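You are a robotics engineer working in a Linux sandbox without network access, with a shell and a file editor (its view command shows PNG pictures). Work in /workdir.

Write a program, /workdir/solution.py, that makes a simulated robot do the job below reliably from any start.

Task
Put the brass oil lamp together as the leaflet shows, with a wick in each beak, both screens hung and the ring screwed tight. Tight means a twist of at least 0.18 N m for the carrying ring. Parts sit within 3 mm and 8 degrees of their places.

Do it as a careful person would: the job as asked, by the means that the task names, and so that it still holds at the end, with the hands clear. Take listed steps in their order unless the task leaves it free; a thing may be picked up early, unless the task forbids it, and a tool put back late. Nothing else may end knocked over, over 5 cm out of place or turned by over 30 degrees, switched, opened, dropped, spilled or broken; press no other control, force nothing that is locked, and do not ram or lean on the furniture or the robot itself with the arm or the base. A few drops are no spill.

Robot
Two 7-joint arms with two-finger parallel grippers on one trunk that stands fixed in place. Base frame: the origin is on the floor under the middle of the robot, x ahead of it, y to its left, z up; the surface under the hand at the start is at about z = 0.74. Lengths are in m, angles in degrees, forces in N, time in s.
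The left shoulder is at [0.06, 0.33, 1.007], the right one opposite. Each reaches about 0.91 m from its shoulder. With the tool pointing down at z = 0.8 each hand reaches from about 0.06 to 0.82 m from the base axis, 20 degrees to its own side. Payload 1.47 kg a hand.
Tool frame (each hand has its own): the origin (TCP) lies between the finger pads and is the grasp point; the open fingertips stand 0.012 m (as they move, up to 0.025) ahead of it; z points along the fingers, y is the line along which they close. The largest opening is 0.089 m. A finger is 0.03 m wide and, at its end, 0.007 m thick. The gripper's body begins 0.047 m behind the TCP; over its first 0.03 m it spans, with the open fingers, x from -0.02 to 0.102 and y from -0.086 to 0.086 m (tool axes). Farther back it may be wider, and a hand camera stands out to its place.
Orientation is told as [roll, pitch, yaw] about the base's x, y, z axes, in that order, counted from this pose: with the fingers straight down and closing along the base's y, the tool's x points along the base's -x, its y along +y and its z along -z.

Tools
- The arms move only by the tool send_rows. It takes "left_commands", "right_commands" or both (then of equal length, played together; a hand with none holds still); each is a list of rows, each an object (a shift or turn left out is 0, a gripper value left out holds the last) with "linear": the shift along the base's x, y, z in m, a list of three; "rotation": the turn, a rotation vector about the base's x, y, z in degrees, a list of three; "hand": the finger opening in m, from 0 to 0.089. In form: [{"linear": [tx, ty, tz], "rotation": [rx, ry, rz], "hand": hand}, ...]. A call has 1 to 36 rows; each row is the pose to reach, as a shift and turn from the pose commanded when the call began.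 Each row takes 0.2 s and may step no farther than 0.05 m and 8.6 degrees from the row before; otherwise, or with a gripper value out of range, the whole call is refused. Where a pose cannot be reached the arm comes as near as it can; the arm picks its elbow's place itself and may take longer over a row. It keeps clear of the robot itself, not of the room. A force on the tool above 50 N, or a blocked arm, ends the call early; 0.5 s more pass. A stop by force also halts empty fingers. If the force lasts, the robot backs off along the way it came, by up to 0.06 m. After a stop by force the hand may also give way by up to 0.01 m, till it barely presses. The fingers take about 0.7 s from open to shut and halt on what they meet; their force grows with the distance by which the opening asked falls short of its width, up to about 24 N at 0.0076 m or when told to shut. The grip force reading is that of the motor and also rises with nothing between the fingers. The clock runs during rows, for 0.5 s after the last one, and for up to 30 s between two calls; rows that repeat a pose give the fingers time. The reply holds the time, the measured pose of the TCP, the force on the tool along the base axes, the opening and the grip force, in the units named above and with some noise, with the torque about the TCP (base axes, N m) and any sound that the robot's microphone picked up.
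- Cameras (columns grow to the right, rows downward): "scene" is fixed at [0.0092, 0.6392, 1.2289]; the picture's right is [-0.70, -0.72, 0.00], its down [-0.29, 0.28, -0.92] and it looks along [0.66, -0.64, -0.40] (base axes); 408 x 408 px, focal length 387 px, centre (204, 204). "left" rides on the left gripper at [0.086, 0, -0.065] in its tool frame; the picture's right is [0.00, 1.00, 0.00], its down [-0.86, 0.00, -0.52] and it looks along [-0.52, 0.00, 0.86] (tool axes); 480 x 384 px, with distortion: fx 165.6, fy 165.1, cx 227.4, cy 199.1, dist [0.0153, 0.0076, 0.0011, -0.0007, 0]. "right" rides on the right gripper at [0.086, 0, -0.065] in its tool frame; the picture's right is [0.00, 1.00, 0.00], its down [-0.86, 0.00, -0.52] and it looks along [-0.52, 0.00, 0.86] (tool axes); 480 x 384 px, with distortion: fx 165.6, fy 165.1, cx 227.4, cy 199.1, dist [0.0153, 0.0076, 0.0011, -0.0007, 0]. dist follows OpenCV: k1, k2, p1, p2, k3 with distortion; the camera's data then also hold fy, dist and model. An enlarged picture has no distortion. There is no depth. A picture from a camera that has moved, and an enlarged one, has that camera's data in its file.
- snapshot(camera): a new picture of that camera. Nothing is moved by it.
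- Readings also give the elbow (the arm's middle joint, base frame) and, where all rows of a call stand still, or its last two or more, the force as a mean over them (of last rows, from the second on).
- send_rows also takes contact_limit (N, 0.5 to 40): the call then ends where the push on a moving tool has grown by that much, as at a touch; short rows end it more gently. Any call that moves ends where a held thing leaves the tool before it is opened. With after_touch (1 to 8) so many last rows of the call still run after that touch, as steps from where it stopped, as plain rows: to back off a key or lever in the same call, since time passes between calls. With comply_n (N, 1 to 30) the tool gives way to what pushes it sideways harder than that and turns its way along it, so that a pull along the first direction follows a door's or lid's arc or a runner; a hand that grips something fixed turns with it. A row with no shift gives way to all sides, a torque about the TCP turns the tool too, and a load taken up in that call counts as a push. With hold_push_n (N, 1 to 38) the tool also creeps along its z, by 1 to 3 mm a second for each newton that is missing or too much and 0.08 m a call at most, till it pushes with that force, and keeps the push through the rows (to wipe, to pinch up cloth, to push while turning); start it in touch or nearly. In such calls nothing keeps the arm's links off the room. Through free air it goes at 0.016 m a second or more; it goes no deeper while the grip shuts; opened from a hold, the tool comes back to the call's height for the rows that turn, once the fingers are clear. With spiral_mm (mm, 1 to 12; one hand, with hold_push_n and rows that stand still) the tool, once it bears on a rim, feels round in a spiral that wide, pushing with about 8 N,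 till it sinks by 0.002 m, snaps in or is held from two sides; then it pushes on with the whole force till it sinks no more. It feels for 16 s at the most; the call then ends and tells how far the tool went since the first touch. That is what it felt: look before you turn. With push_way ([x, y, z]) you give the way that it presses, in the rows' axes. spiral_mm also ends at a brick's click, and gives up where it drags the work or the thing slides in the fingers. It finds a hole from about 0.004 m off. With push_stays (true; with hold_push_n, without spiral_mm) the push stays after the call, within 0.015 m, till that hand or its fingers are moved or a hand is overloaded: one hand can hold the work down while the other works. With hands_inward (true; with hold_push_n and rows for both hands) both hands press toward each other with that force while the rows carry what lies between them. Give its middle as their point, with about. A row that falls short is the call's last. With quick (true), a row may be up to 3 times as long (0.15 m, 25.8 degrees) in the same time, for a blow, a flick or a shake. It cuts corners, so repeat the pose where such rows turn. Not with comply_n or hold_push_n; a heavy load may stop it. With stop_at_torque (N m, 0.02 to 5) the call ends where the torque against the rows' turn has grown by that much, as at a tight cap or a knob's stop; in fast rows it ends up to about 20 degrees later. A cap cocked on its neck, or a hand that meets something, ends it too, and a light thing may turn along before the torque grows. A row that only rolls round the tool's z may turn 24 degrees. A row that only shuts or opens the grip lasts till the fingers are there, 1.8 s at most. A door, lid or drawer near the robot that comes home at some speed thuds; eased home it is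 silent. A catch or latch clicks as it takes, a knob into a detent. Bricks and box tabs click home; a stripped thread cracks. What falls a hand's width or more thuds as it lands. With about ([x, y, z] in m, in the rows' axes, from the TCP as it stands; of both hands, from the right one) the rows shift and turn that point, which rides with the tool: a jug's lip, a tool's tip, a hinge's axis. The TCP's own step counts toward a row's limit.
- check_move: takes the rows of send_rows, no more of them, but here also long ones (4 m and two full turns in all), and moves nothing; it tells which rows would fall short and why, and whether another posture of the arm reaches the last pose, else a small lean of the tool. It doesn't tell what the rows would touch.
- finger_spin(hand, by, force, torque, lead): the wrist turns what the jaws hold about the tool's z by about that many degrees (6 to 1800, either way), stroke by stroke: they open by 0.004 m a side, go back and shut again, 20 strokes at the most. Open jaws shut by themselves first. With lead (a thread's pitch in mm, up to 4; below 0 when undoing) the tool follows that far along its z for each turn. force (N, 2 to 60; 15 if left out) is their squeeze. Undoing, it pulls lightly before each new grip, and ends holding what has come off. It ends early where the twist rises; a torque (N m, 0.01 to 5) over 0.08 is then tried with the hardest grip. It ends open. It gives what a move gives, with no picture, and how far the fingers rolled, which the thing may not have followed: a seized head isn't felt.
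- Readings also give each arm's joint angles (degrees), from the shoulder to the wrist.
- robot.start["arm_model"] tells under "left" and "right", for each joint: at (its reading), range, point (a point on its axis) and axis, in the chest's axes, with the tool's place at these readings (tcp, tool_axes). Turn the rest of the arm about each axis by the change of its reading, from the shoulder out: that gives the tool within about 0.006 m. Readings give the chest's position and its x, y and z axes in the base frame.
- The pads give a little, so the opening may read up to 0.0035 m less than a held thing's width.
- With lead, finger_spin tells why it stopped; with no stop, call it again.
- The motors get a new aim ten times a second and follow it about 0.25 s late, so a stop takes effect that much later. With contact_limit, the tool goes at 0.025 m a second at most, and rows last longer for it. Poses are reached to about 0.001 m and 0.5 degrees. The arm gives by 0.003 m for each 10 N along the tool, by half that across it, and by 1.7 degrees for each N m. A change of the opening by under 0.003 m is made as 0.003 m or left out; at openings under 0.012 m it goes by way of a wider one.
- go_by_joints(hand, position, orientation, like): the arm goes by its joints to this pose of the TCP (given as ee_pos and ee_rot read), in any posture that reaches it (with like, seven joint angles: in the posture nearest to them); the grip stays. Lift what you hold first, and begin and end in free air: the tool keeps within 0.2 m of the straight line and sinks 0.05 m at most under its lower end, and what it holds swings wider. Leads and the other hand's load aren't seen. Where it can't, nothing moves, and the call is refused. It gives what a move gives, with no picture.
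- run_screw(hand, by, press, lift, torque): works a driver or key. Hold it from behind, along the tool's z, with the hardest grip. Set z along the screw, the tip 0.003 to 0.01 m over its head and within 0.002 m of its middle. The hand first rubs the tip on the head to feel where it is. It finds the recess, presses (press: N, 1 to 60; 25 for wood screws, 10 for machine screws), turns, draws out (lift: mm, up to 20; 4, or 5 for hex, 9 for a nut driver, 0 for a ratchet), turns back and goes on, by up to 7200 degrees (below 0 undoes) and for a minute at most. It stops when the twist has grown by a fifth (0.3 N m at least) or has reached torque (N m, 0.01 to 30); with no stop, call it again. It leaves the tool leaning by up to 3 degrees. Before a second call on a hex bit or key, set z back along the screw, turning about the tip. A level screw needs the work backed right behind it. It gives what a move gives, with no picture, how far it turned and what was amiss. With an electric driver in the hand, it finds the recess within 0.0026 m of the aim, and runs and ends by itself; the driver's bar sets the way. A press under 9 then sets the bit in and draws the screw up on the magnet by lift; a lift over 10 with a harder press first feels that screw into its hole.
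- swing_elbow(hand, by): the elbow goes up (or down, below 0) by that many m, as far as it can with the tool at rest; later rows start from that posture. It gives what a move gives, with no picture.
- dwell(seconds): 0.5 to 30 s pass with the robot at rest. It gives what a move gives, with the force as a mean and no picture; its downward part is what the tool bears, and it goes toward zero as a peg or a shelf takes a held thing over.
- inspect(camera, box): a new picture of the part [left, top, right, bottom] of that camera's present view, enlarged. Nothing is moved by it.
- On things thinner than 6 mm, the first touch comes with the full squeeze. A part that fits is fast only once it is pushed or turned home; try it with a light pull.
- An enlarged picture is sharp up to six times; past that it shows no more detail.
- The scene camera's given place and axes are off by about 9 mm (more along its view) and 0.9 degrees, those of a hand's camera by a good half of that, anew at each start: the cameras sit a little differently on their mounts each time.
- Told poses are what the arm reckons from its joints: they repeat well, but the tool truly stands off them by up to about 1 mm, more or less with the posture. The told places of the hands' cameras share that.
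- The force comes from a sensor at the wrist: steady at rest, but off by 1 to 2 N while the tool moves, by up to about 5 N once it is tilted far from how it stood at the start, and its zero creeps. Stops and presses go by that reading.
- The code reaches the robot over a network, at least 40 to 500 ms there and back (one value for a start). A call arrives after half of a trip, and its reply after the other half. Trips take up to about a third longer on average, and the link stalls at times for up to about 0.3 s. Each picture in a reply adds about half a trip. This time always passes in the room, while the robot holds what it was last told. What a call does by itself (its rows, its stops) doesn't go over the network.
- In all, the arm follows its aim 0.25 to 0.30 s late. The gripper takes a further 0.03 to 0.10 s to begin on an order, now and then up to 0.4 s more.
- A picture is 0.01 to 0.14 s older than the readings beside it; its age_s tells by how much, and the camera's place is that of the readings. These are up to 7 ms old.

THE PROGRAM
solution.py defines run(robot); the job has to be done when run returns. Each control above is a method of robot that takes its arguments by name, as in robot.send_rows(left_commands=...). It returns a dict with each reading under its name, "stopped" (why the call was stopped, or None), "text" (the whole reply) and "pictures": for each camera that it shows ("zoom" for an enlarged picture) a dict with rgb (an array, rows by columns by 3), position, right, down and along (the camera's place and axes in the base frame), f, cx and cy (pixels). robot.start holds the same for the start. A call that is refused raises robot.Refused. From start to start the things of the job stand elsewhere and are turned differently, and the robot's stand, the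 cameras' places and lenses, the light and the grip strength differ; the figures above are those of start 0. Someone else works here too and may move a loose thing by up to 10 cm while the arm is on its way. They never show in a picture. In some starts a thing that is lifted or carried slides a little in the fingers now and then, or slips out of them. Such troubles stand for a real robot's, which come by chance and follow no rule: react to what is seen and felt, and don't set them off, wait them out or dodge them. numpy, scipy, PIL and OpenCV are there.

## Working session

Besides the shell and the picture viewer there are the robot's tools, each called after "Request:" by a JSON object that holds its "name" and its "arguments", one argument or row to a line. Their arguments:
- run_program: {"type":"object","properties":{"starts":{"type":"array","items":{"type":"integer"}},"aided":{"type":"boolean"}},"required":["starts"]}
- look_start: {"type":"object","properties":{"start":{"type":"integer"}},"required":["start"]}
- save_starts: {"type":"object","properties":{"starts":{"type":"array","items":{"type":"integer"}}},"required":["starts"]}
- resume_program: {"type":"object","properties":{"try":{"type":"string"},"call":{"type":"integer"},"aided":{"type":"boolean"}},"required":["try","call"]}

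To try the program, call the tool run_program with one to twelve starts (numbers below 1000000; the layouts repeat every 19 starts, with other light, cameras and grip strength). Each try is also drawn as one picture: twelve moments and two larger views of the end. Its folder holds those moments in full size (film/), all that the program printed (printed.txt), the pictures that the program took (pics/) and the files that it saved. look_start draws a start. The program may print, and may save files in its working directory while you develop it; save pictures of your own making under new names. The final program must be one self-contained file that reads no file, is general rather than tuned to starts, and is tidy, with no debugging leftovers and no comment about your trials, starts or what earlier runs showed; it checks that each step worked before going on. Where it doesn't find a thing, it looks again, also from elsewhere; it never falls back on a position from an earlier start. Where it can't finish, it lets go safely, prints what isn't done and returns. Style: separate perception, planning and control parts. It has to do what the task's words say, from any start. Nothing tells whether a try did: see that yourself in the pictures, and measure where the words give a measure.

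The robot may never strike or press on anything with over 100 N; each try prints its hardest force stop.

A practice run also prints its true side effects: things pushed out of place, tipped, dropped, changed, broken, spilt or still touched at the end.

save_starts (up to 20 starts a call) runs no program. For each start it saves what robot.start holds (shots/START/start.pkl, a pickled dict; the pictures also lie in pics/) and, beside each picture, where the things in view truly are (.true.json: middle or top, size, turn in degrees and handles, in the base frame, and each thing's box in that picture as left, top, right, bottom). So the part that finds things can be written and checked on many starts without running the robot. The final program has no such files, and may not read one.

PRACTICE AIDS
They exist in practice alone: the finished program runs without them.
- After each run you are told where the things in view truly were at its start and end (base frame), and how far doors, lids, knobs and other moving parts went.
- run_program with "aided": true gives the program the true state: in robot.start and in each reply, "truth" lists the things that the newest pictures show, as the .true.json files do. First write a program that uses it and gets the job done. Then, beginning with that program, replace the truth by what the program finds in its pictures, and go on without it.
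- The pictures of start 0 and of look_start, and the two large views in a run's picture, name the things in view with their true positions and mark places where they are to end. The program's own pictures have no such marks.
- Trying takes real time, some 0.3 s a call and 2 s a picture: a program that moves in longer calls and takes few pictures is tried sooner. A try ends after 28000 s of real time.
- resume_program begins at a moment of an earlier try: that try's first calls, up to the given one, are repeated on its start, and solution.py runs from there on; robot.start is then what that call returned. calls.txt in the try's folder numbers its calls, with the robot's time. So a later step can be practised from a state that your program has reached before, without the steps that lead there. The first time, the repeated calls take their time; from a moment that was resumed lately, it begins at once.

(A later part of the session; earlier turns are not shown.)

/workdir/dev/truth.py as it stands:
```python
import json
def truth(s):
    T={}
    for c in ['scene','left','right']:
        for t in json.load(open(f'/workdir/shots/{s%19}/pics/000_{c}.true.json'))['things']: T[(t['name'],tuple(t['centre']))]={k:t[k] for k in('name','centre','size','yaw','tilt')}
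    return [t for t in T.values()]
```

```bash
cd /workdir; cat src/c_vision_find.py src/c_vision_track.py
```

```text
# ======================================================================================
# Perception: finding the table and the things on it
# ======================================================================================

TABLE_TOP = 0.74


@dataclass
class Table:
    """The table's edges. Walls stand at its back and at its right."""
    front: float
    back: float
    right: float
    left: float
    top: float = TABLE_TOP

    def holds(self, points, margin=0.0):
        x, y = points[..., 0], points[..., 1]
        return (x > self.front + margin) & (x < self.back - margin) & (y > self.right + margin) & (y < self.left - margin)


def level_grid(xs, ys, height=TABLE_TOP):
    return np.stack(np.broadcast_arrays(xs[:, None], ys, height), axis=-1)


def sample(view, image, points):
    """An image's values where points show, and which points are in the view."""
    pixels, depths = view.project(points.reshape(-1, 3))
    pixels = pixels.reshape(-1, points.shape[-2], 2)
    shown = view.holds(pixels) & (depths.reshape(pixels.shape[:2]) > 0)
    return lookup(image, pixels).reshape(points.shape[:-1] + image.shape[2:]), shown.reshape(points.shape[:-1])


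def vote(views, colour, points):
    """How much points look like a material, as the mean over the views that show them."""
    samples = [sample(view, view.colours[colour][0], points) for view in views]
    return sum(values * shown for values, shown in samples) / np.maximum(sum(shown for _, shown in samples), 1)


def learn_table_colour(view):
    """Takes the commonest colour on the table under the camera as that camera's white."""
    eye = view.frame[:3, 3]
    colours, shown = sample(view, view.rgb, level_grid(np.linspace(0.42, 0.62, 40), eye[1] + np.linspace(-0.22, 0.22, 80)))
    colours = colours[shown] + 1.0
    view.camera.table_colour = np.median(colours / colours[:, 1:2], axis=0) * np.median(colours[:, 1])


def find_table(views):
    """The table's edges, where its colour ends in the wide views."""
    xs, ys = np.arange(0.05, 1.3, 0.004), np.arange(-1.0, 0.9, 0.004)
    samples = [sample(view, view.colours[BOARD][0], level_grid(xs, ys)) for view in views]
    board = cv2.morphologyEx(np.max([values * shown for values, shown in samples], axis=0), cv2.MORPH_CLOSE, np.ones((7, 7)))

    def ends(places, profile, inside):
        off = places[profile < 0.5]
        return off[off < inside].max(initial=places[0]), off[off > inside].min(initial=places[-1])

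    front, back = ends(xs, np.percentile(board[:, (ys > -0.15) & (ys < 0.4)], 70, axis=1), 0.55)
    right, left = ends(ys, np.percentile(board[(xs > front + 0.02) & (xs < front + 0.42)], 80, axis=0), 0.0)
    return Table(front, back, right, left)


def find_leaflet(views, table):
    """The leaflet: paper along a leaning face, with bare table before it and beside it."""
    along = np.linspace(-0.2, 0.2, 15)
    face = np.array([(0.5 * z, y, z) for y in along for z in (0.006, 0.015, 0.05)]
                    + [(0.5 * z, y, z) for y in (-0.205, 0.205) for z in np.linspace(0.01, 0.12, 8)])
    bare = np.array([(x, y, 0) for y in along for x in (-0.005, -0.014)]
                    + [(x, y, 0) for y in (-0.22, 0.22) for x in np.linspace(-0.01, 0.03, 6)])
    best = pose((table.back - 0.28, table.right + 0.4, table.top))[None]
    for spans, counts, kept in (((0.12, 0.24, 0.36), (25, 13, 19), 12), ((0.008, 0.04, 0.025), (5, 9, 5), 6),
                                ((0.004, 0.12, 0.012), (3, 31, 3), 3), ((0.004, 0.012, 0.012), (5, 7, 5), 1)):
        steps = itertools.product(*(np.linspace(-span, span, count) for span, count in zip(spans, counts)))
        trials = np.concatenate(best[:, None] @ np.array([pose((x, y, 0)) @ spin(Z, yaw) for x, y, yaw in steps]))
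        scores = sum(vote(views, colour, points @ np.swapaxes(trials[:, :3, :3], 1, 2) + trials[:, None, :3, 3]).mean(axis=1)
                     for colour, points in ((PAPER, face), (BOARD, bare)))
        best = trials[np.argsort(-scores)[:kept]]
    return Thing(LEAFLET, best[0])


@dataclass
class Patch:
    """A patch of one colour that no known thing explains, in a window of a view."""
    view: View
    corner: np.ndarray
    mask: np.ndarray
    visible: np.ndarray
    centre: np.ndarray
    place: np.ndarray
    area: float


def behind_leaflet(place, scene):
    local = [carry(inverse(thing.frame), place) for thing in scene if thing.shape is LEAFLET]
    return any(x > 0 and abs(y) < 0.225 for x, y, _ in local)


def find_patches(view, colour, scene, table):
    """The unexplained patches of a colour on the table; their areas are in square metres."""
    known = [thing for thing in scene if thing.shape.colour != WOOD or colour == WOOD]
    margin = 2 * int(1.5 + view.f * MM / (view.frame[2, 3] - table.top)) + 1
    visible = cv2.dilate(view.cover(known), np.ones((margin, margin))) == 0
    steps = np.meshgrid(np.arange(0, view.size[0], 4), np.arange(0, view.size[1], 4))
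    over = table.holds(view.meet(np.dstack(steps).reshape(-1, 2), table.top), 0.01 if colour == WOOD else -0.03)
    visible &= over.reshape(steps[0].shape).repeat(4, 0).repeat(4, 1)[:view.size[1], :view.size[0]]
    mask = ((view.colours[colour][0] > 0.5) & visible).astype(np.uint8)
    _, labels, stats, centres = cv2.connectedComponentsWithStats(cv2.morphologyEx(mask, cv2.MORPH_OPEN, np.ones((2, 2))))
    patches = []
    for label, ((left, top, width, height, count), centre) in enumerate(zip(stats, centres)):
        place = view.meet(centre, table.top + 0.012)[0]
        area = count * (view.project(place)[1] / view.f) ** 2
        if label and count > 25 and area > 70 * MM * MM and not behind_leaflet(place, scene):
            pad = max(width, height) // 2 + 6
            corner = np.maximum((left - pad, top - pad), 0)
            window = np.s_[corner[1]:top + height + pad, corner[0]:left + width + pad]
            patches.append(Patch(view, corner, labels[window] == label, visible[window], centre, place, area))
    return patches


@cache
def resting_poses(shape, fallen):
    """The poses in which a shape may lie on a level top, with its middle over the origin."""
    rests = shape.rests
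    if fallen and shape is not PLATE:
        turns = np.arange(0, 360 / shape.order, 45) if shape.order else [0]
        rests = [(tilt, turn) for tilt in range(20, 181, 20) for turn in turns]
    frames = []
    for tilt, turn in rests:
        span = 360 if tilt % 180 else 360 / shape.order if shape.order else 1
        for yaw in np.arange(0, span, 15 if tilt else 7.5):
            frame = spin(Z, yaw * DEG) @ spin(Y, tilt * DEG) @ spin(Z, turn * DEG)
            frames.append(pose(-np.r_[carry(frame, shape.middle)[:2], carry(frame, shape.vertices)[:, 2].min()]) @ frame)
    return frames


def match_patch(patch, shape, frames, table):
    """Puts the shape behind the patch in each of the poses: (overlap, pose) for those that are near it."""
    view, matches, area = patch.view, [], patch.mask.sum()
    for frame in frames:
        height = table.top + carry(frame, shape.core.mean(axis=0) * (1, 1, 0.6))[2]
        aim = view.meet(patch.centre, height)[0]
        frame = pose((*aim[:2], table.top)) @ frame
        for last in (False, True):
            mask = np.zeros(patch.mask.shape, np.uint8)
            pixels, hulls = view.hulls(shape, frame)
            paint(mask, pixels - patch.corner, {i: hull for i, hull in hulls.items() if i < len(shape.pieces)})
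            moments = cv2.moments(mask & patch.visible, True)
            if not 0.55 < moments["m00"] / area < 2.0:
                break
            if last:
                shared = np.count_nonzero(mask & patch.mask)
                matches.append((shared / (moments["m00"] + area - shared), frame))
            else:
                centre = np.array([moments["m10"], moments["m01"]]) / moments["m00"] + patch.corner
                frame = pose(aim - view.meet(centre, height)[0]) @ frame
    return [match for match in matches if match[0] > 0.45]


def fill(views, shape, frames):
    """How much of a shape's inside has its colour in the views, for each pose."""
    points = shape.core @ np.swapaxes(frames[:, :3, :3], 1, 2) + frames[:, None, :3, 3]
    return vote(views, shape.colour, points).mean(axis=1)


def guesses(shape, views, scene, table, fallen=False):
    """Poses of a shape that would explain patches in the views, the likeliest first, and their scores."""
    frames, matches, overlaps = resting_poses(shape, fallen), [], []
    outlines = [ConvexHull(carry(frame, shape.vertices)[:, axes]).volume
                for frame in frames[::len(frames) // 8 + 1] for axes in ((0, 1), (1, 2))]
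    for view in views:
        for patch in find_patches(view, shape.colour, scene, table):
            if not 0.3 * min(outlines) < patch.area < 2.2 * max(outlines):
                continue
            for overlap, frame in match_patch(patch, shape, frames, table):
                ray = view.frame[:3, 3] - frame[:3, 3]
                lifts = (0, 0.01) if frame[2, 2] < 0.99 else (0,)
                matches += [pose(ray * lift / ray[2]) @ frame for lift in lifts]
                overlaps += [overlap] * len(lifts)
    if not matches:
        return np.empty((0, 4, 4)), np.empty(0)
    matches = np.array(matches)
    scores = np.array(overlaps) * fill(views, shape, matches) ** 2
    order = np.argsort(-scores)
    return matches[order], scores[order]


def lying(shape, frame):
    """A thing on the table; an upright one is kept upright and on it."""
    return Thing(shape, frame, UPRIGHT if frame[2, 2] > 0.9999 else np.array([0.01] * 3 + [0.4] * 3))


def over_table(thing):
    """How high a thing's lowest point is over the table."""
    return carry(thing.frame, thing.shape.vertices)[:, 2].min() - TABLE_TOP


def merit(thing, views):
    """How well a fitted thing agrees with the views, up to 1. One that would be sunk in the table or afloat has none."""
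    resting = -6 * MM < over_table(thing) < 35 * MM
    return resting * thing.support * fill(views, thing.shape, thing.frame[None])[0] * min(thing.seen / 30, 1)


def afloat(thing, scene):
    """Whether a thing would hang over the table with nothing near to rest on."""
    props = [other for other in scene if other.shape.colour != PAPER]
    return over_table(thing) > 0.01 and all(norm(other.middle - thing.middle) > other.shape.radius + thing.shape.radius for other in props)


def find_shape(shape, count, views, scene, table, fallen=False):
    """Up to `count` things of a shape that the scene doesn't hold yet, the best matches first."""
    outline = PLATE if shape is SCREEN else shape
    frames, matches = guesses(outline, views, scene, table, fallen)[0], []
    for _ in range(count + 5):
        if len(frames) == 0 or sum(score > 0.75 for score, _ in matches) >= count:
            break
        middles = frames[:, :3, :3] @ outline.middle + frames[:, :3, 3]
        near = norm((middles - middles[0])[:, :2]) < 0.012
        rivals, trials = frames[near], []
        while len(rivals) and len(trials) < (12 if fallen else 4):
            trials.append(lying(outline, rivals[0]))
            apart = turn_between(rivals[0], rivals) if outline.order else rivals[:, :3, 2] - rivals[0, :3, 2]
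            rivals = rivals[norm(apart) > 30 * DEG]
        shown = [view for view in views if view.may_show(trials[0])]
        for trial in trials:
            fit([trial], shown, scene + [match for _, match in matches if norm(match.middle - trial.middle) > outline.radius],
                (7, 5, 4, 3, 2, 1.5, 1))
        best = max(trials, key=lambda trial: merit(trial, shown))
        if merit(best, shown) > 0.4 and not afloat(best, scene) and not behind_leaflet(best.middle, scene):
            matches.append((merit(best, shown), best))
            near |= norm((middles - best.middle)[:, :2]) < 0.6 * outline.radius
        frames = frames[~near]
    found = []
    for _, best in sorted(matches, key=lambda match: -match[0]):
        if len(found) < count and not any(overlap(best, other) for other in scene + found):
            found.append(hooked(best, [view for view in views if view.may_show(best)], scene + found) if shape is SCREEN else best)
    return found


def find_rest(shape, views, scene, table):
    """The thing of this shape that near views show, or None. It counts as fallen only if that fits clearly better."""
    usual, fallen = (next(iter(find_shape(shape, 1, views, scene, table, fallen)), None) for fallen in (False, True))
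    if not (usual and fallen):
        return usual or fallen
    eased = replace(usual, give=np.r_[FREE[:3], usual.give[3:]])
    fit([eased], views, scene, (2, 1.5, 1, 1))
    alike = eased.frame[:3, 2] @ fallen.frame[:3, 2]
    alike = abs(alike) if shape in (BEAD, DISH) else alike
    return fallen if merit(fallen, views) > merit(eased, views) + (0.15 if alike > 0.93 else 0.05) else usual


def overlap(thing, other):
    """Whether two things would share much of their room."""
    if norm(thing.middle - other.middle) > thing.shape.radius + other.shape.radius or other.shape.colour != thing.shape.colour:
        return False
    return np.mean(cKDTree(other.cloud[:, :3]).query(thing.cloud[:, :3])[0] < 3 * MM) > 0.4


def rosette_match(view, frame):
    """How well the face of a screen in this pose shows the engraved rosette (a correlation, up to 1)."""
    y, z = np.meshgrid(*[np.arange(-18, 18.1, 0.5)] * 2)
    radius = np.hypot(y, z)
    petals = norm(np.dstack([y, z])[:, :, None] - circle(9.2, 8))
    engraved = (radius < 3) | (abs(radius - 15.5) < 0.5) | (abs(petals - 2.9) < 0.4).any(axis=2)
    colours, shown = sample(view, view.rgb, carry(frame, MM * np.dstack([0 * y, y, z - 2.5])))
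    if shown.mean() < 0.95:
        return 0.0
    fine = [cv2.GaussianBlur(image, (0, 0), 1.2) - cv2.GaussianBlur(image, (0, 0), 7)
            for image in (np.log(colours.sum(axis=2) + 30.0).astype(np.float32), -engraved.astype(np.float32))]
    return cv2.matchTemplate(fine[0], fine[1][2:-2, 2:-2], cv2.TM_CCOEFF_NORMED).max()


def hook_match(view, frame):
    """How much detail a view shows along the edges of the hook of a screen in this pose."""
    edges = np.vstack([np.linspace(a, b, 6)[1:] for piece in SCREEN.pieces[1:] for a, b in itertools.combinations(piece, 2)
                       if np.count_nonzero(a - b) == 1 and min(a[0], b[0]) < -3 * MM])
    values, shown = sample(view, view.detail, carry(frame, edges))
    return np.mean((values - np.median(sample(view, view.detail, carry(frame, PLATE.core))[0])) * shown)


def hooked(plate, views, scene):
    """The screen with this plate, turned so that its rosette and its hook lie where the views show them."""
    trials = [lying(SCREEN, plate.frame @ twist(np.r_[0, 0, 0, np.pi * axis], PLATE.middle)) for axis in (0 * X, X, Y, Z)]
    scores = []
    for trial in trials:
        fit([trial], views, scene, (2, 1.5, 1))
        facing = [unit(view.frame[:3, 3] - trial.middle) @ trial.frame[:3, 0] for view in views]
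        rosette = max([rosette_match(view, trial.frame) for view, f in zip(views, facing) if f > 0.3], default=0)
        hook = sorted(hook_match(view, trial.frame) for view, f in zip(views, facing) if f < -0.2)[-3:]
        sunk = over_table(trial) < -4 * MM
        scores.append(trial.support + 2 * ramp(rosette, 0.4, 0.9) + 3 * sum(hook) / max(len(hook), 1) - sunk)
    return trials[np.argmax(scores)]


def calibrate(views, scene, table):
    """Finds how the cameras truly sit on the hands, from the large things that several views show."""
    things = []
    for shape in (FOOT, DISH, FONT, STAND, REST, COVER, ARM):
        frames, scores = guesses(shape, views, scene + things, table)
        if len(frames) and scores[0] > 0.25:
            things.append(lying(shape, frames[0]))
    cameras = list(dict.fromkeys(view.camera for view in views))
    fit(things, views, scene + things, (20, 16, 12, 9, 6, 4, 3, 2, 1.5), cameras)


def find_things(wanted, views, scene, table):
    """As many of the wanted shapes as the views show, beside the things of the scene."""
    found = []
    for fallen in (False, False, True):
        for shape in STOCK:
            count = wanted.count(shape) - sum(thing.shape is shape for thing in found)
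            if count and not (fallen and (shape.colour == WOOD or shape in (FOOT, SCREEN))):
                found += find_shape(shape, count, views, scene + found, table, fallen)
    return found


# ======================================================================================
# Perception: keeping track of known things
# ======================================================================================

ON_TABLE = np.array([4 * MM, 4 * MM, 0.05 * MM, 0.03 * DEG, 0.03 * DEG, 8 * DEG])
ON_ROD = np.array([0.1 * MM, 0.1 * MM, 0.05 * MM, 0.03 * DEG, 0.03 * DEG, 8 * DEG])
IN_SEAT = np.array([0.7 * MM, 0.7 * MM, 1.5 * MM, 2 * DEG, 2 * DEG, 4 * DEG])
IN_HAND = np.array([1.5 * MM, 0.7 * MM, 1.5 * MM, 0.15 * DEG, 0.4 * DEG, 0.15 * DEG])
ARM_TIP, SCREEN_HANG = 3 * DEG, twist(np.r_[0, 0, 0, 0, 4.5 * DEG, 0], (-8.7 * MM, 0, 12.3 * MM))
SLID = np.array([2 * MM, 0.7 * MM, 2 * MM, DEG, 6 * DEG, DEG])


def settle(thing):
    """Sets a thing that all but touches the table onto it, and gives a round one its standard roll and way up."""
    if thing.shape is BEAD and thing.frame[2, 2] < 0:
        thing.frame = thing.frame @ twist(np.r_[0, 0, 0, np.pi * X], BEAD.middle)
    if not thing.shape.order and thing.frame[2, 2] < 0.99:
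        thing.frame = thing.frame @ spin(Z, heading(thing.frame[2, :2]))
    if abs(over_table(thing)) < 3 * MM:
        thing.frame = raised(thing.frame, -over_table(thing))
    return thing


def visible_fill(thing, views, scene):
    """How much of a thing's inside has its colour, where no hand and nothing wooden hides it."""
    points, values = carry(thing.frame, thing.shape.core), []
    for view in views:
        likeness, shown = sample(view, view.colours[thing.shape.colour][0], points)
        values += list(likeness[shown & ~view.hidden(points, [other for other in scene if other.shape.colour == WOOD])])
    return np.mean(values) if len(values) > 5 else 1.0


def confirm(part, views, scene):
    """Refines the place of a thing on the table. Returns False if the views show that it isn't there."""
    trial = Thing(part.shape, part.frame, ON_TABLE)
    others = [thing for thing in scene if thing is not part]
    fit([trial], views, others, (5, 3, 2, 1.5, 1))
    if visible_fill(trial, views, others) < 0.55 or (trial.seen > 20 and trial.support < 0.4):
        return False
    if trial.seen > 20:
        part.frame = trial.frame
    return True


def find_again(thing, views, scene, table):
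    """Whether the views show a standing thing, where it was or elsewhere. Its pose is brought up to date."""
    if confirm(thing, views, scene):
        return True
    for found in find_shape(thing.shape, 1, views, [other for other in scene if other is not thing], table):
        thing.frame = found.frame
        return True
    return False


def as_one(members):
    """Parts of the lamp as one thing that stands on the table and turns about the rod."""
    base = pose((*members[0].frame[:2, 3], TABLE_TOP))
    shape = joined("lamp", [(part.shape, inverse(base) @ part.frame) for part in members])
    shape.middle = shape.middle * Z
    return Thing(shape, base, ON_TABLE if shape.order else np.r_[ON_TABLE[:5], 0.01 * DEG])


def shift_members(members, body):
    """Lets parts of the lamp follow the thing that was made of them and has been fitted."""
    base = pose((*members[0].frame[:2, 3], TABLE_TOP))
    motion = pose((*body.frame[:2, 3], TABLE_TOP)) @ spin(Z, heading(body.frame[:2, 0])) @ inverse(base)
    for part in members:
        part.frame = motion @ part.frame


def levelled(arm):
    """The screen arm's pose without its tip."""
    return pose(arm.middle) @ spin(Z, heading(arm.frame[:2, 0])) @ pose(-ARM.middle)


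def balance_arm(lamp):
    """Lets the screens hang in their sockets' play, and the arm tip on the rod if it carries only one."""
    screens = [part for part in lamp if part.shape is SCREEN]
    for arm in (part for part in lamp if part.shape is ARM):
        behind = any((screen.middle - arm.middle) @ arm.frame[:3, 0] < 0 for screen in screens[:1])
        arm.frame = levelled(arm) @ spin(Z, np.pi * behind) @ twist(np.r_[0, 0, 0, 0, ARM_TIP * (len(screens) == 1), 0], ARM.middle)
        for screen, turn in zip(screens, symmetries(ARM)):
            screen.frame = arm.frame @ turn @ SCREEN_SOCKET @ SCREEN_HANG


def locate_turning(lamp, views, scene):
    """Refines how the font and the screen arm, with what they carry, are turned on the rod."""
    for host, guest in ((FONT, WICK), (ARM, SCREEN)):
        if members := [part for part in lamp if part.shape in (host, guest)]:
            rigid = [part for part in members if part.shape is not SCREEN]
            best, others = replace(as_one(rigid), give=ON_ROD), [thing for thing in scene if thing not in rigid]
            start = best.frame
            fit([best], views, others, (3, 3, 3, 3, 2, 1, 1))
            least = max(best.support + 0.15, 0.6)
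            for turn in np.r_[-42:43:6] if best.support < 0.7 and best.seen > 20 else ():
                trial = replace(best, frame=start @ spin(Z, turn * DEG))
                fit([trial], views, others, (4, 3, 2, 1, 1))
                if trial.support > least and trial.seen > 0.5 * best.seen:
                    best, least = trial, trial.support
            shift_members(members, best)


def locate_lamp(lamp, views, scene, held=()):
    """Refines the poses of the lamp, of its font and arm, and of any held thing. Returns whether the lamp is there.

    They are found in the reckoning of the arm that took the first view.
    """
    cameras = [view.loosen() for view in views[1:]]
    rigid = [part for part in lamp if part.shape not in (SCREEN, RING)]
    body = as_one(rigid)
    others = [thing for thing in scene if thing not in rigid]
    fit([body, *held], views, others + [body, *held], (6, 4, 3, 2, 1.5, 1, 1), cameras)
    if body.seen > 40 and body.support < 0.35:
        return False
    shift_members(lamp, body)
    locate_turning(lamp, views, scene + list(held))
    return True


def locate_load(load, tool, views, scene):
    """A held part, ready to be fitted: where it is meant to be, or where it has slid or turned to in the fingers."""
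    others, closing = [thing for thing in scene if thing is not load], tool[:3, 1]
    best = held = Thing(load.shape, load.frame, IN_HAND, tool[:3, :3])
    fit([held], views, others, (4, 3, 2, 1.5, 1))
    slides = [twist(np.r_[drop * MM * (closing * closing[2] - Z), turn * DEG * closing], tool[:3, 3]) @ load.frame
              for drop in (2, 7, 12) for turn in (0, -12, 12)]
    spins = [load.frame @ spin(Z, turn * DEG) for turn in np.r_[-25:26:5] if turn and load.shape in (FONT, ARM)]
    for frame in slides + spins if held.support < 0.8 else ():
        trial = Thing(load.shape, frame, SLID, tool[:3, :3])
        fit([trial], views, others, (4, 3, 2, 1.5, 1))
        trial.support -= 0.1 + 8 * norm(trial.middle - load.middle) + 0.2 * norm(turn_between(load.frame, trial.frame))
        if trial.seen > max(80 if held.support > 0.4 else 50, 0.6 * held.seen) and trial.support > max(best.support, 0.5):
            best = trial
    return replace(best, frame=load.frame if best is held else best.frame, give=IN_HAND)


def own_fill(part, views, scene):
    """The area that a part alone would fill in the views, with no other brass behind it, and the share of brass there."""
    area = brass = 0.0
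    for view in (view for view in views if view.may_show(part)):
        depth, (pixels, hulls) = view.project(part.middle)[1], view.hulls(part.shape, part.frame)
        inside, clutter = np.zeros(view.size[::-1], np.uint8), surroundings(part, view, scene)[0]
        for i, hull in hulls.items():
            paint(inside if i < len(part.shape.pieces) else clutter, pixels, {i: hull})
        rim = np.ones([2 * int(0.8 * MM * view.f / max(depth, 0.05)) + 1] * 2)
        spots = 2 * np.argwhere((cv2.erode(inside, rim) > cv2.dilate(clutter, rim))[::2, ::2])[:, ::-1]
        if len(spots):
            spots = spots[~view.hidden(carry(view.frame, depth * np.c_[(spots - view.centre) / view.f, np.ones(len(spots))]))]
            area += len(spots) * (2 * depth / view.f) ** 2
            brass += view.colours[BRASS][0][spots[:, 1], spots[:, 0]].sum() * (2 * depth / view.f) ** 2
    return area, brass / max(area, 1e-12)


def seen_in_seat(part, views, scene):
    """Whether a part is where it should sit on the lamp, or None if the views can't tell."""
    trial = Thing(part.shape, part.frame, IN_SEAT)
    fit([trial], views, [thing for thing in scene if thing is not part], (3, 2.5, 2, 1.5, 1))
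    near = norm(trial.middle - part.middle) < 4 * MM and norm(np.cross(trial.frame[:3, 2], part.frame[:3, 2])) < 12 * DEG
    if trial.seen >= 12 and not (near and trial.support > 0.35):
        return False
    area, share = own_fill(part, views, scene)
    return bool(share > 0.3) if area > 20 * MM * MM else None
```

```bash
cd /workdir; for s in 97 98 102 103 104 106; do echo "== $s"; grep -n "MISHAP\|STOCK\|^REST\|^NUDGE\|^TEST" runs/036_start$s/log.txt | cut -c1-220 | tail -22; done
```

```text
== 97
186:MISHAP in mount_next the baluster slipped out of the fingers
187:TAKE_STOCK 
225:REST#56 baluster n4 [413.7 134.3 759. ] t0 m0.96 [([0.415, 0.134, 0.759], 0)]
227:STOCK missing [] baluster[413.7 134.3 759. ]t0
244:TEST drop baluster on the way [442.4 118.3 931.2]
247:MISHAP in put_on the baluster slipped out of the fingers
248:MISHAP in mount_next the baluster slipped out of the fingers
249:TAKE_STOCK 
335:STOCK missing ['baluster']
337:MISHAP in mount_next no baluster is to be seen
338:TAKE_STOCK 
421:STOCK missing ['baluster']
423:MISHAP in mount_next no baluster is to be seen
424:TAKE_STOCK 
507:STOCK missing ['baluster']
509:MISHAP in mount_next no baluster is to be seen
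510:TAKE_STOCK 
593:STOCK missing ['baluster']
595:MISHAP in mount_next no baluster is to be seen
596:TAKE_STOCK 
679:STOCK missing ['baluster']
681:MISHAP in mount_next no baluster is to be seen
== 98
492:MISHAP in mount_next the screen slipped out of the fingers
493:TAKE_STOCK 
534:REST#80 screen n4 [ 465.3 -237.8  745.7] t67 m0.95 [([0.465, -0.239, 0.746], 67)]
536:STOCK missing [] screen[ 465.3 -237.8  746.8]t67
554:TEST drop screen on the way [ 336.7 -107.1 1038.5]
557:MISHAP in put_on the screen slipped out of the fingers
558:MISHAP in mount_next the screen slipped out of the fingers
559:TAKE_STOCK 
645:STOCK missing ['screen']
682:MISHAP in mount_next no screen is to be seen
683:TAKE_STOCK 
769:STOCK missing ['screen']
771:MISHAP in mount_next no screen is to be seen
772:TAKE_STOCK 
857:STOCK missing ['screen']
859:MISHAP in mount_next no screen is to be seen
860:TAKE_STOCK 
945:STOCK missing ['screen']
947:MISHAP in mount_next no screen is to be seen
948:TAKE_STOCK 
1033:STOCK missing ['screen']
1035:MISHAP in mount_next no screen is to be seen
== 102
615:MISHAP in last_look the wick holder is not seen in its seat
616:TAKE_STOCK 
700:STOCK missing ['wick holder']
702:MISHAP in mount_next no wick holder is to be seen
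703:TAKE_STOCK 
784:STOCK missing ['wick holder']
786:MISHAP in mount_next no wick holder is to be seen
787:TAKE_STOCK 
868:STOCK missing ['wick holder']
870:MISHAP in mount_next no wick holder is to be seen
871:TAKE_STOCK 
952:STOCK missing ['wick holder']
954:MISHAP in mount_next no wick holder is to be seen
955:TAKE_STOCK 
1036:STOCK missing ['wick holder']
1038:MISHAP in mount_next no wick holder is to be seen
1039:TAKE_STOCK 
1120:STOCK missing ['wick holder']
1122:MISHAP in mount_next no wick holder is to be seen
1123:TAKE_STOCK 
1204:STOCK missing ['wick holder']
1206:MISHAP in mount_next no wick holder is to be seen
== 103
489:REST#80 wick holder n4 [ 735.9 -243.2  746.8] t97 m0.97 [([0.737, -0.243, 0.747], 97)]
492:MISHAP in mount_next no hand can get the wick holder to its seat
493:TAKE_STOCK 
524:STOCK missing []
534:REST#90 wick holder n4 [ 736.  -243.3  746.5] t97 m0.97 [([0.737, -0.243, 0.747], 97)]
537:MISHAP in mount_next no hand can get the wick holder to its seat
538:TAKE_STOCK 
568:STOCK missing []
578:REST#100 wick holder n4 [ 736.1 -243.4  746.8] t97 m0.97 [([0.737, -0.243, 0.747], 97)]
581:MISHAP in mount_next no hand can get the wick holder to its seat
582:TAKE_STOCK 
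613:STOCK missing []
623:REST#110 wick holder n4 [ 736.  -243.4  746.7] t97 m0.97 [([0.737, -0.243, 0.747], 97)]
626:MISHAP in mount_next no hand can get the wick holder to its seat
627:TAKE_STOCK 
657:STOCK missing []
667:REST#120 wick holder n4 [ 736.  -243.3  746.9] t97 m0.97 [([0.737, -0.243, 0.747], 97)]
670:MISHAP in mount_next no hand can get the wick holder to its seat
671:TAKE_STOCK 
702:STOCK missing []
712:REST#130 wick holder n4 [ 736.  -243.2  746.8] t97 m0.97 [([0.737, -0.243, 0.747], 97)]
715:MISHAP in mount_next no hand can get the wick holder to its seat
== 104
326:MISHAP in pick the hand met something over the drip dish
327:MISHAP in mount_next the hand met something over the drip dish
328:TAKE_STOCK 
369:REST#90 drip dish n4 [544.4  -8.6 750. ] t0 m0.94 []
371:STOCK missing [] dish[544.4  -8.6 750. ]t0
383:MISHAP in pick the hand met something over the drip dish
384:MISHAP in mount_next the hand met something over the drip dish
385:TAKE_STOCK 
426:REST#107 drip dish n4 [544.6  -8.7 750. ] t0 m0.93 []
428:STOCK missing [] dish[544.6  -8.7 750. ]t0
443:MISHAP in pick the hand met something over the drip dish
444:MISHAP in mount_next the hand met something over the drip dish
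445:TAKE_STOCK 
484:REST#124 drip dish n4 [544.9  -8.9 750. ] t0 m0.93 [([0.545, -0.009, 0.75], 180)]
486:STOCK missing [] dish[544.9  -8.9 750. ]t0
501:MISHAP in pick the hand met something over the drip dish
502:MISHAP in mount_next the hand met something over the drip dish
503:TAKE_STOCK 
542:REST#141 drip dish n4 [544.8  -8.8 750. ] t0 m0.95 []
544:STOCK missing [] dish[544.8  -8.8 750. ]t0
556:MISHAP in pick the hand met something over the drip dish
557:MISHAP in mount_next the hand met something over the drip dish
== 106
587:NUDGE <right grip [] cost 2.2 at [ 420.5 -229.1  854.8] z[-0.  -0.7 -0.7]> 
593:TAKE_STOCK 
633:REST#117 wick holder n4 [ 428.7 -252.2  746.8] t97 m0.79 [([0.429, -0.251, 0.747], 97)]
635:STOCK missing [] holder[ 428.7 -252.2  747. ]t97
647:REST#118 wick holder n4 [ 428.5 -252.3  746.7] t97 m0.78 [([0.429, -0.251, 0.747], 97)]
650:MISHAP in mount_next no hand can get the wick holder to its seat
651:TAKE_STOCK 
680:STOCK missing []
692:REST#128 wick holder n4 [ 428.6 -252.3  746.9] t97 m0.79 [([0.429, -0.251, 0.747], 97)]
695:MISHAP in mount_next no hand can get the wick holder to its seat
696:TAKE_STOCK 
725:STOCK missing []
737:REST#138 wick holder n4 [ 428.6 -252.2  746.8] t97 m0.80 [([0.429, -0.251, 0.747], 97)]
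740:MISHAP in mount_next no hand can get the wick holder to its seat
741:TAKE_STOCK 
770:STOCK missing []
782:REST#148 wick holder n4 [ 428.6 -252.3  747.2] t97 m0.78 [([0.429, -0.251, 0.747], 97)]
785:MISHAP in mount_next no hand can get the wick holder to its seat
786:TAKE_STOCK 
815:STOCK missing []
827:REST#158 wick holder n4 [ 428.6 -252.5  746.9] t97 m0.75 [([0.429, -0.251, 0.747], 97)]
830:MISHAP in mount_next no hand can get the wick holder to its seat
```

```bash
cd /workdir; cat dev/lib.py; cat dev/tplan.py; ls runs/036_start103 runs/036_start103/pics | head -20; grep -n "TEST\|MISHAP\|^NUDGE\|^PICK\|^PUT" runs/036_start106/log.txt | head -50 | cut -c1-200
```

```text
import pickle,re,time,sys,glob,os
os.chdir('/workdir')
for f in sorted(glob.glob('src/*.py')): exec(compile(open(f).read(),f,'exec'))
np.set_printoptions(precision=2,suppress=True,linewidth=200)
exec(open('dev/truth.py').read())
def survey(s):
    L=pickle.load(open(f'runs/01{3+(s>9)}_start{s}/log.pkl','rb')); cams={e['hand']:Camera.of(e['pic'],e['tool']) for e in L[:2]}
    B=hand_boxes(.089); bl=lambda e:(e['tool']@B[0][:-2],B[1][:-2]+MM)
    W=[View([e['pic']],cams[e['hand']],bl(e)) for e in L[:2]]
    for v in W: learn_table_colour(v)
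    return W,[View([a['pic'],b['pic']],cams[a['hand']],bl(a)) for a,b in zip(L[2::2],L[3::2])],cams
def overlay(v,things,scene=None,reach=3,flip=True,scale=1):
    im=cv2.resize(v.rgb,None,fx=scale,fy=scale,interpolation=cv2.INTER_CUBIC)
    for t in things:
        e=trace(t,v,*surroundings(t,v,scene or things),spacing=3)
        if e is None: continue
        seek(e,v,t.shape.colour,reach)
        for p,o,w in zip(e.pixels,e.offsets,e.weights):
            q=np.round((p+.5)*scale-.5).astype(int); im[q[1]:q[1]+scale,q[0]:q[0]+scale]=(0,255,0) if w>.5 and abs(o)<1.5 else (255,0,255)
    return im[::-1,::-1] if flip else im
def wire(v,th,K=1,im=None):
    im=cv2.resize(v.rgb,None,fx=K,fy=K,interpolation=cv2.INTER_CUBIC) if im is None else im
    for t in th:
        if not v.may_show(t): continue
        px,hs=v.hulls(t.shape,t.frame); px=(px+.5)*K-.5
        for h in hs.values(): cv2.polylines(im,[np.round(np.clip(px[h],-1e4,1e4)*8).astype(np.int32)],True,(0,255,255),1,cv2.LINE_AA,3)
    return im
def sheet(ims,cols,out='v/a.png'):
    ims=list(ims); h=max(i.shape[0] for i in ims); w=max(i.shape[1] for i in ims)
    ims=[np.pad(i,((0,h-i.shape[0]),(0,w-i.shape[1]),(0,0))) for i in ims]; ims+=[ims[0]*0]*(-len(ims)%cols)
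    cv2.imwrite(out,np.vstack([np.hstack(ims[i:i+cols]) for i in range(0,len(ims),cols)])[...,::-1])
def crop(v,P,half,size=240,th=()):
    px,d=v.project(np.array(P)); r=half*v.f/d; k=size/2/r
    import copy; u=copy.copy(v); u.f=v.f*k; u.centre=(v.centre-px)*k+size/2; u.size=np.array([size,size])
    u.rgb=cv2.warpAffine(v.rgb,np.array([[k,0,size/2-k*px[0]],[0,k,size/2-k*px[1]]]),(size,size),flags=cv2.INTER_CUBIC)
    return wire(u,th)[::-1,::-1]
KIND={'lamp foot':FOOT,'lamp baluster':BALUSTER,'drip dish':DISH,'brass bead':BEAD,'oil font':FONT,'wick holder':WICK,'domed cover':COVER,'screen arm':ARM,'wick stand':STAND,'screen rest':REST,'carrying ring':RING,'lamp screen':SCREEN}
def tilt_of(t): return np.degrees(np.arccos(np.clip(t.frame[2,2],-1,1)))
NAMED={s.name:s for s in (*STOCK,LEAFLET)}
def saved(s):
    W,V,cams=survey(s); d=pickle.load(open(f'dev/scene{s}.pkl','rb'))
    for h,c in cams.items(): c.correction=d['corr'][h]
    return V,[Thing(NAMED[n],f) for n,f in d['things']],Table(**d['table'])
NAMED[UNSEEN.name]=UNSEEN
def load_run(name):
    import copy
    d=pickle.load(open(f'runs/{name}/log.pkl','rb')); cams={}
    def view(n,shared=False):
        e=d['views'][n]; v=View.__new__(View); v.rgb=cv2.imdecode(e['rgb'],1); v.told,v.f,v.centre,v.size,v.blinds=(e[k] for k in('told','f','centre','size','blinds'))
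        c=Camera(**copy.deepcopy(e['camera'])); last=[x for x in d['views'].values() if x['hand']==e['hand']][-1]['camera']
        if c.table_colour is None: c.table_colour=last['table_colour']
        v.camera=cams.setdefault(e['hand'],Camera(**copy.deepcopy(last))) if shared else c; v.hand=e['hand']; v.truth=e['truth']; v.n=n; v.tool=e['tool']; return v
    return d,view,cams
def as_things(l): return [Thing(NAMED[n],f.copy()) for n,f in l]
exec(open('/workdir/dev/lib.py').read())
class H:
    def __init__(s,st,n):
        s.name=n; s.side=1 if n=='left' else -1; s.chain=Chain(st['arm_model'][n],pose(st['chest position'])); s.opening=.089; s.load=None
        s.home=s.q=s.chain.postures([tool_pose([.3,s.side*.36,1.12],[0,0,180])])[0][0]
def world(s):
    d=pickle.load(open(f'dev/scene{s}.pkl','rb')); st=pickle.load(open(f'shots/{s}/start.pkl','rb'))
    w=World(Table(**d['table']),[H(st,n) for n in('left','right')],[Thing(NAMED[n],f) for n,f in d['things']]); w.lamp=w.loose(FOOT)
    for t in w.things:
        if t.shape is not LEAFLET: settle(t)
    for h in w.hands: h.camera=None; h.q=h.home=plan_home(w,h)
    return w
def do(w,p,seat):
    part=p.target; shape=part.shape; h=p.hand; h.load=part; q=plan_place(h,w.free_space(h,w.lamp),shape,seat,p.grip); out=f'{h.name[0]}{GRIPS[shape].index(p.grip)}/{p.cost:.1f}'
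    if not q or q.cost>PASSING:
        o=w.other(h); sp=w.free_space(o,w.lamp,[part]); on=[plan_place(o,sp,shape,seat,g) for g in GRIPS[shape]]
        m=plan_meeting(w,h,part,p.grip,on)
        if m: q=[x for x in on if x and x.grip is m[1].grip][0]; out+=f'>{GRIPS[shape].index(q.grip)}/{m[0].cost:.1f}'
    h.load=None
    if not q: return out+'/NOPLACE'
    if seat.host: part.frame=seat.frame; w.lamp.append(part)
    else: part.frame=q.way[-1]@inverse(q.grip.tool); settle(part)
    return out+f'/{q.cost:.1f}'
def sim(s,w=None):
    w=w or world(s); t0=time.time(); w.site,aside=choose_site(w); out=f'{s} site {w.site[:2]} aside {[a.shape.name for a in aside]}'
    for h in w.hands: h.q=h.home=plan_home(w,h)
    for a in aside: p=plan_aside(w,a); out+=' '+(do(w,*p) if p else 'NONE')
    if norm(w.site-w.lamp[0].frame[:3,3])>.002:
        p=plan_shift(w); out+=f' shift {p and (p.hand.name[0],round(float(p.cost),1))}'; w.lamp[0].frame=pose(w.site)
    out+=' |'
    for _ in range(18):
        shape=next_shape(w)
        if not shape: break
        parts=w.loose(shape); seats=free_seats(w,shape); p=plan_fetch(w,parts,seats); tag=shape.name.split()[-1][:3]
        if not p: p=plan_clearing(w,parts,seats); tag+=f'!CLEAR({p and p[0].target.shape.name})'
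        if not p: parts[0].frame=seats[0].frame; w.lamp.append(parts[0]); out+=f' {tag}:NONE'
        else: out+=f' {tag}:'+do(w,*p)
    print(out,f't={time.time()-t0:.0f}',flush=True)
if __name__=='__main__':
    for s in map(int,sys.argv[1:]): sim(s)
runs/036_start103:
calls.txt
film
film.png
log.pkl
log.txt
pics
printed.txt
solution.py

runs/036_start103/pics:
000_left.json
000_left.png
000_right.json
000_right.png
000_scene.json
000_scene.png
004_zoom.json
004_zoom.png
007_zoom.json
41:PICK <right grip [1] cost 0.3 at [608.   71.4 816.9] z[-0.2  0.7 -0.7]> 
58:PICK <right grip [1] cost 0.0 at [469.6 -85.4 790.4] z[-0.5 -0.3 -0.8]> 
70:PUT_ON <right grip [] cost 0.1 at [433.2  20.9 830.2] z[-0.6  0.  -0.8]> 
90:PICK <left grip [0] cost 0.2 at [691.3 311.  778.7] z[-0.1 -0.6 -0.8]> 
103:TEST drop drip dish in the lift [690.6 310.3 847.2]
105:MISHAP in pick the drip dish slipped out of the fingers
106:MISHAP in mount_next the drip dish slipped out of the fingers
149:PICK <left grip [0] cost 0.2 at [691.1 311.3 778.7] z[-0.1 -0.6 -0.8]> 
160:PUT_ON <left grip [] cost 0.1 at [428.1  22.6 857.4] z[-0.6 -0.2 -0.8]> 
181:PICK <right grip [0] cost 0.1 at [497.  192.3 771.2] z[ 0.5 -0.3 -0.8]> 
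195:TEST drop bead in the lift [495.9 192.  848.8]
197:MISHAP in pick the bead slipped out of the fingers
198:MISHAP in mount_next the bead slipped out of the fingers
243:PICK <left grip [0] cost 0.1 at [545.1 233.7 771.2] z[-0.2  0.5 -0.8]> 
254:PUT_ON <left grip [] cost 0.1 at [427.4  22.3 869.3] z[-0.6 -0.1 -0.8]> 
274:PICK <left grip [0] cost 0.0 at [488.1 322.1 783.9] z[-0. -0. -1.]> 
286:PUT_ON <left grip [] cost 0.7 at [423.8  21.7 904. ] z[ 0. -0. -1.]> 
306:PICK <left grip [0] cost 0.0 at [ 420.3 -225.   779.2] z[-0.  0. -1.]> 
317:TEST drop wick holder in the lift [ 420.1 -223.7  816.8]
319:MISHAP in pick the wick holder slipped out of the fingers
320:MISHAP in mount_next the wick holder slipped out of the fingers
364:PICK <right grip [0] cost 0.1 at [ 444.7 -465.4  779.2] z[ 0. -0. -1.]> 
375:PUT_ON <right grip [] cost 0.0 at [388.4  58.5 915.7] z[ 0.  0. -1.]> 
394:PICK <right grip [0] cost 0.4 at [ 358.5 -483.5  779.2] z[ 0. -0. -1.]> 
405:TEST drop wick holder in the lift [ 358.3 -482.7  806.8]
407:MISHAP in pick the wick holder slipped out of the fingers
408:MISHAP in mount_next the wick holder slipped out of the fingers
451:PICK <right grip [0] cost 0.4 at [ 359.2 -484.1  779.2] z[-0. -0. -1.]> 
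462:PUT_ON <right grip [] cost 0.0 at [387.1 -12.7 915.9] z[-0.  0. -1.]> 
481:PICK <right grip [0] cost 0.5 at [ 401.9 -460.1  779.2] z[-0. -0. -1.]> 
491:PUT_ON <right grip [] cost 0.0 at [459.3  56.4 915.3] z[-0.  0. -1.]> 
524:NUDGE <right grip [] cost 2.0 at [ 408.5 -223.5  854.8] z[-0.  -0.7 -0.7]> 
587:NUDGE <right grip [] cost 2.2 at [ 420.5 -229.1  854.8] z[-0.  -0.7 -0.7]> 
650:MISHAP in mount_next no hand can get the wick holder to its seat
695:MISHAP in mount_next no hand can get the wick holder to its seat
740:MISHAP in mount_next no hand can get the wick holder to its seat
785:MISHAP in mount_next no hand can get the wick holder to its seat
830:MISHAP in mount_next no hand can get the wick holder to its seat
```

```bash
cd /workdir; grep -n "TEST\|MISHAP\|^NUDGE\|^PICK\|^PUT\|SEATED\|STOCK" runs/036_start102/log.txt | head -70 | cut -c1-200
```

```text
34:STOCK missing []
37:PICK <right grip [1] cost 0.3 at [657.4  11.8 816.9] z[-0.1  0.7 -0.7]> 
53:PICK <left grip [1] cost 0.0 at [449.2 199.2 790.4] z[-0.6  0.2 -0.8]> 
66:PUT_ON <left grip [] cost 0.1 at [500.6  -0.  830.8] z[ 0.1  0.6 -0.8]> 
84:SEATED baluster True d[ 0.1 -0.1 -0. ] r[-0.2  0.1 -0.1] s0.86/35
86:PICK <right grip [0] cost 0.2 at [612.4 213.4 778.7] z[ 0.6  0.  -0.8]> 
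100:PUT_ON <right grip [] cost 0.1 at [504.3   6.3 857.2] z[-0.5  0.4 -0.8]> 
119:SEATED drip dish True d[0.  0.1 0.7] r[-0.5 -0.3 -0.1] s1.00/232
121:PICK <right grip [0] cost 0.2 at [400.6  47.6 771.2] z[ 0.3 -0.5 -0.8]> 
133:PUT_ON <right grip [] cost 0.1 at [502.   13.  869.8] z[ 0.1 -0.6 -0.8]> 
152:SEATED bead None d[ 0.   0.1 -0.4] r[0. 0. 0.] s0.00/0
154:PICK <left grip [0] cost 0.0 at [464.9 371.8 783.9] z[-0. -0. -1.]> 
168:PUT_ON <left grip [] cost 0.8 at [501.5  10.  903.8] z[-0. -0. -1.]> 
186:SEATED oil font True d[-0.1  0.2 -0.3] r[-0.1  0.1  0.2] s0.98/220
188:PICK <right grip [0] cost 0.0 at [ 544.8 -419.3  779.2] z[ 0. -0. -1.]> 
201:PUT_ON <right grip [] cost 0.0 at [539.6  39.2 915.7] z[ 0. -0. -1.]> 
217:SEATED wick holder True d[-0.2 -0.1 -0.3] r[ 0.1 -0.2 -0.1] s0.87/15
219:PICK <left grip [0] cost 0.0 at [ 370.9 -255.6  779.2] z[-0.  0. -1.]> 
233:PUT_ON <left grip [] cost 0.0 at [532.3 -31.1 915.3] z[-0. -0. -1.]> 
235:TEST drop wick holder on the way [ 448.7 -177.5  912.2]
238:MISHAP in put_on the wick holder slipped out of the fingers
239:MISHAP in mount_next the wick holder slipped out of the fingers
240:TAKE_STOCK 
279:STOCK missing [] holder[ 473.7 -210.5  747. ]t97
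281:PICK <right grip [0] cost 0.0 at [ 661.2 -417.3  779.2] z[ 0. -0. -1.]> 
292:PUT_ON <right grip [] cost 0.0 at [461.5 -20.9 916.1] z[ 0.  0. -1.]> 
308:SEATED wick holder True d[ 0.   0.  -0.2] r[ 0.1 -0.1  0.1] s1.00/6
310:PICK <right grip [6] cost 0.3 at [ 486.7 -208.9  767. ] z[ 0.  0. -1.]> 
321:PUT_ON <right grip [] cost 0.6 at [543.1 -48.8 903.6] z[-0.4  0.9  0.1]> 
338:SEATED wick holder True d[-0.1 -0.  -0.2] r[-0.   0.2  0. ] s0.95/8
340:PICK <right grip [0] cost 1.0 at [ 356.9 -350.   779.2] z[-0.  0. -1.]> 
351:PUT_ON <right grip [] cost 0.0 at [470.6  46.6 916.1] z[-0.  0. -1.]> 
368:SEATED wick holder None d[0. 0. 0.] r[0. 0. 0.] s0.00/0
370:PICK <left grip [0] cost 0.7 at [765.4 344.1 780.8] z[-0. -0. -1.]> 
385:PUT_ON <left grip [] cost 0.0 at [503.9   8.2 928.7] z[ 0.  0. -1.]> 
403:SEATED cover True d[-0.1 -0.  -0.5] r[0.  0.3 0.4] s0.98/52
405:PICK <right grip [0] cost 0.0 at [ 605.5 -323.6  768.8] z[-0. -0. -1.]> 
418:PUT_ON <right grip [] cost 0.0 at [500.8   9.1 943.2] z[ 0. -0. -1.]> 
435:SEATED screen arm True d[0.  0.1 0.8] r[ 0.8 -0.1 -0. ] s0.83/123
437:PICK <right grip [4] cost 0.4 at [ 533.3 -157.5  769.5] z[ 0.2  0.2 -1. ]> 
449:PUT_ON <right grip [] cost 0.2 at [564.  -67.7 922.6] z[-0.5  0.6 -0.6]> 
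469:SEATED screen True d[ 0.1 -1.   0.2] r[-1.   0.1  0.2] s0.97/114
471:PICK <left grip [4] cost 0.2 at [380.6 -95.4 769.7] z[ 0.3  0.  -1. ]> 
487:PUT_ON <left grip [] cost 0.5 at [440.8  86.5 923. ] z[ 0.5 -0.6 -0.6]> 
505:SEATED screen True d[-0.4  0.9  0.3] r[0.1 0.7 0. ] s0.90/126
507:PICK <right grip [3] cost 0.0 at [ 599.2 -398.7  765.2] z[-0.  0. -1.]> 
535:PUT_ON <left grip [] cost 0.0 at [ 500.7    9.5 1002.2] z[-0.  0. -1.]> 
602:SEATED carrying ring True d[ 0.3  1.3 -1. ] r[-0.6  1.8  7. ] s0.87/241
609:SEATED wick holder False d[-0.   0.  -0.1] r[ 0.  0. -0.] s0.12/8
610:SEATED wick holder True d[ 0.   0.  -0.1] r[ 0. -0. -0.] s0.67/7
611:SEATED wick holder True d[-0.1  0.  -0.2] r[-0.  -0.   0.1] s0.88/8
612:SEATED wick holder True d[-0.1 -0.  -0.3] r[-0.   0.  -0.1] s0.57/7
613:SEATED screen True d[-0.3 -0.2 -0.4] r[ 0.1 -0.2  0.3] s0.74/62
614:SEATED screen True d[ 0.5 -0.1  0.4] r[0.3 0.3 1.2] s0.64/45
615:MISHAP in last_look the wick holder is not seen in its seat
616:TAKE_STOCK 
646:SEATED wick holder False d[-0.   0.  -0.1] r[ 0.  0. -0.] s0.25/8
700:STOCK missing ['wick holder']
702:MISHAP in mount_next no wick holder is to be seen
703:TAKE_STOCK 
784:STOCK missing ['wick holder']
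786:MISHAP in mount_next no wick holder is to be seen
787:TAKE_STOCK 
868:STOCK missing ['wick holder']
870:MISHAP in mount_next no wick holder is to be seen
871:TAKE_STOCK 
952:STOCK missing ['wick holder']
954:MISHAP in mount_next no wick holder is to be seen
955:TAKE_STOCK 
1036:STOCK missing ['wick holder']
```

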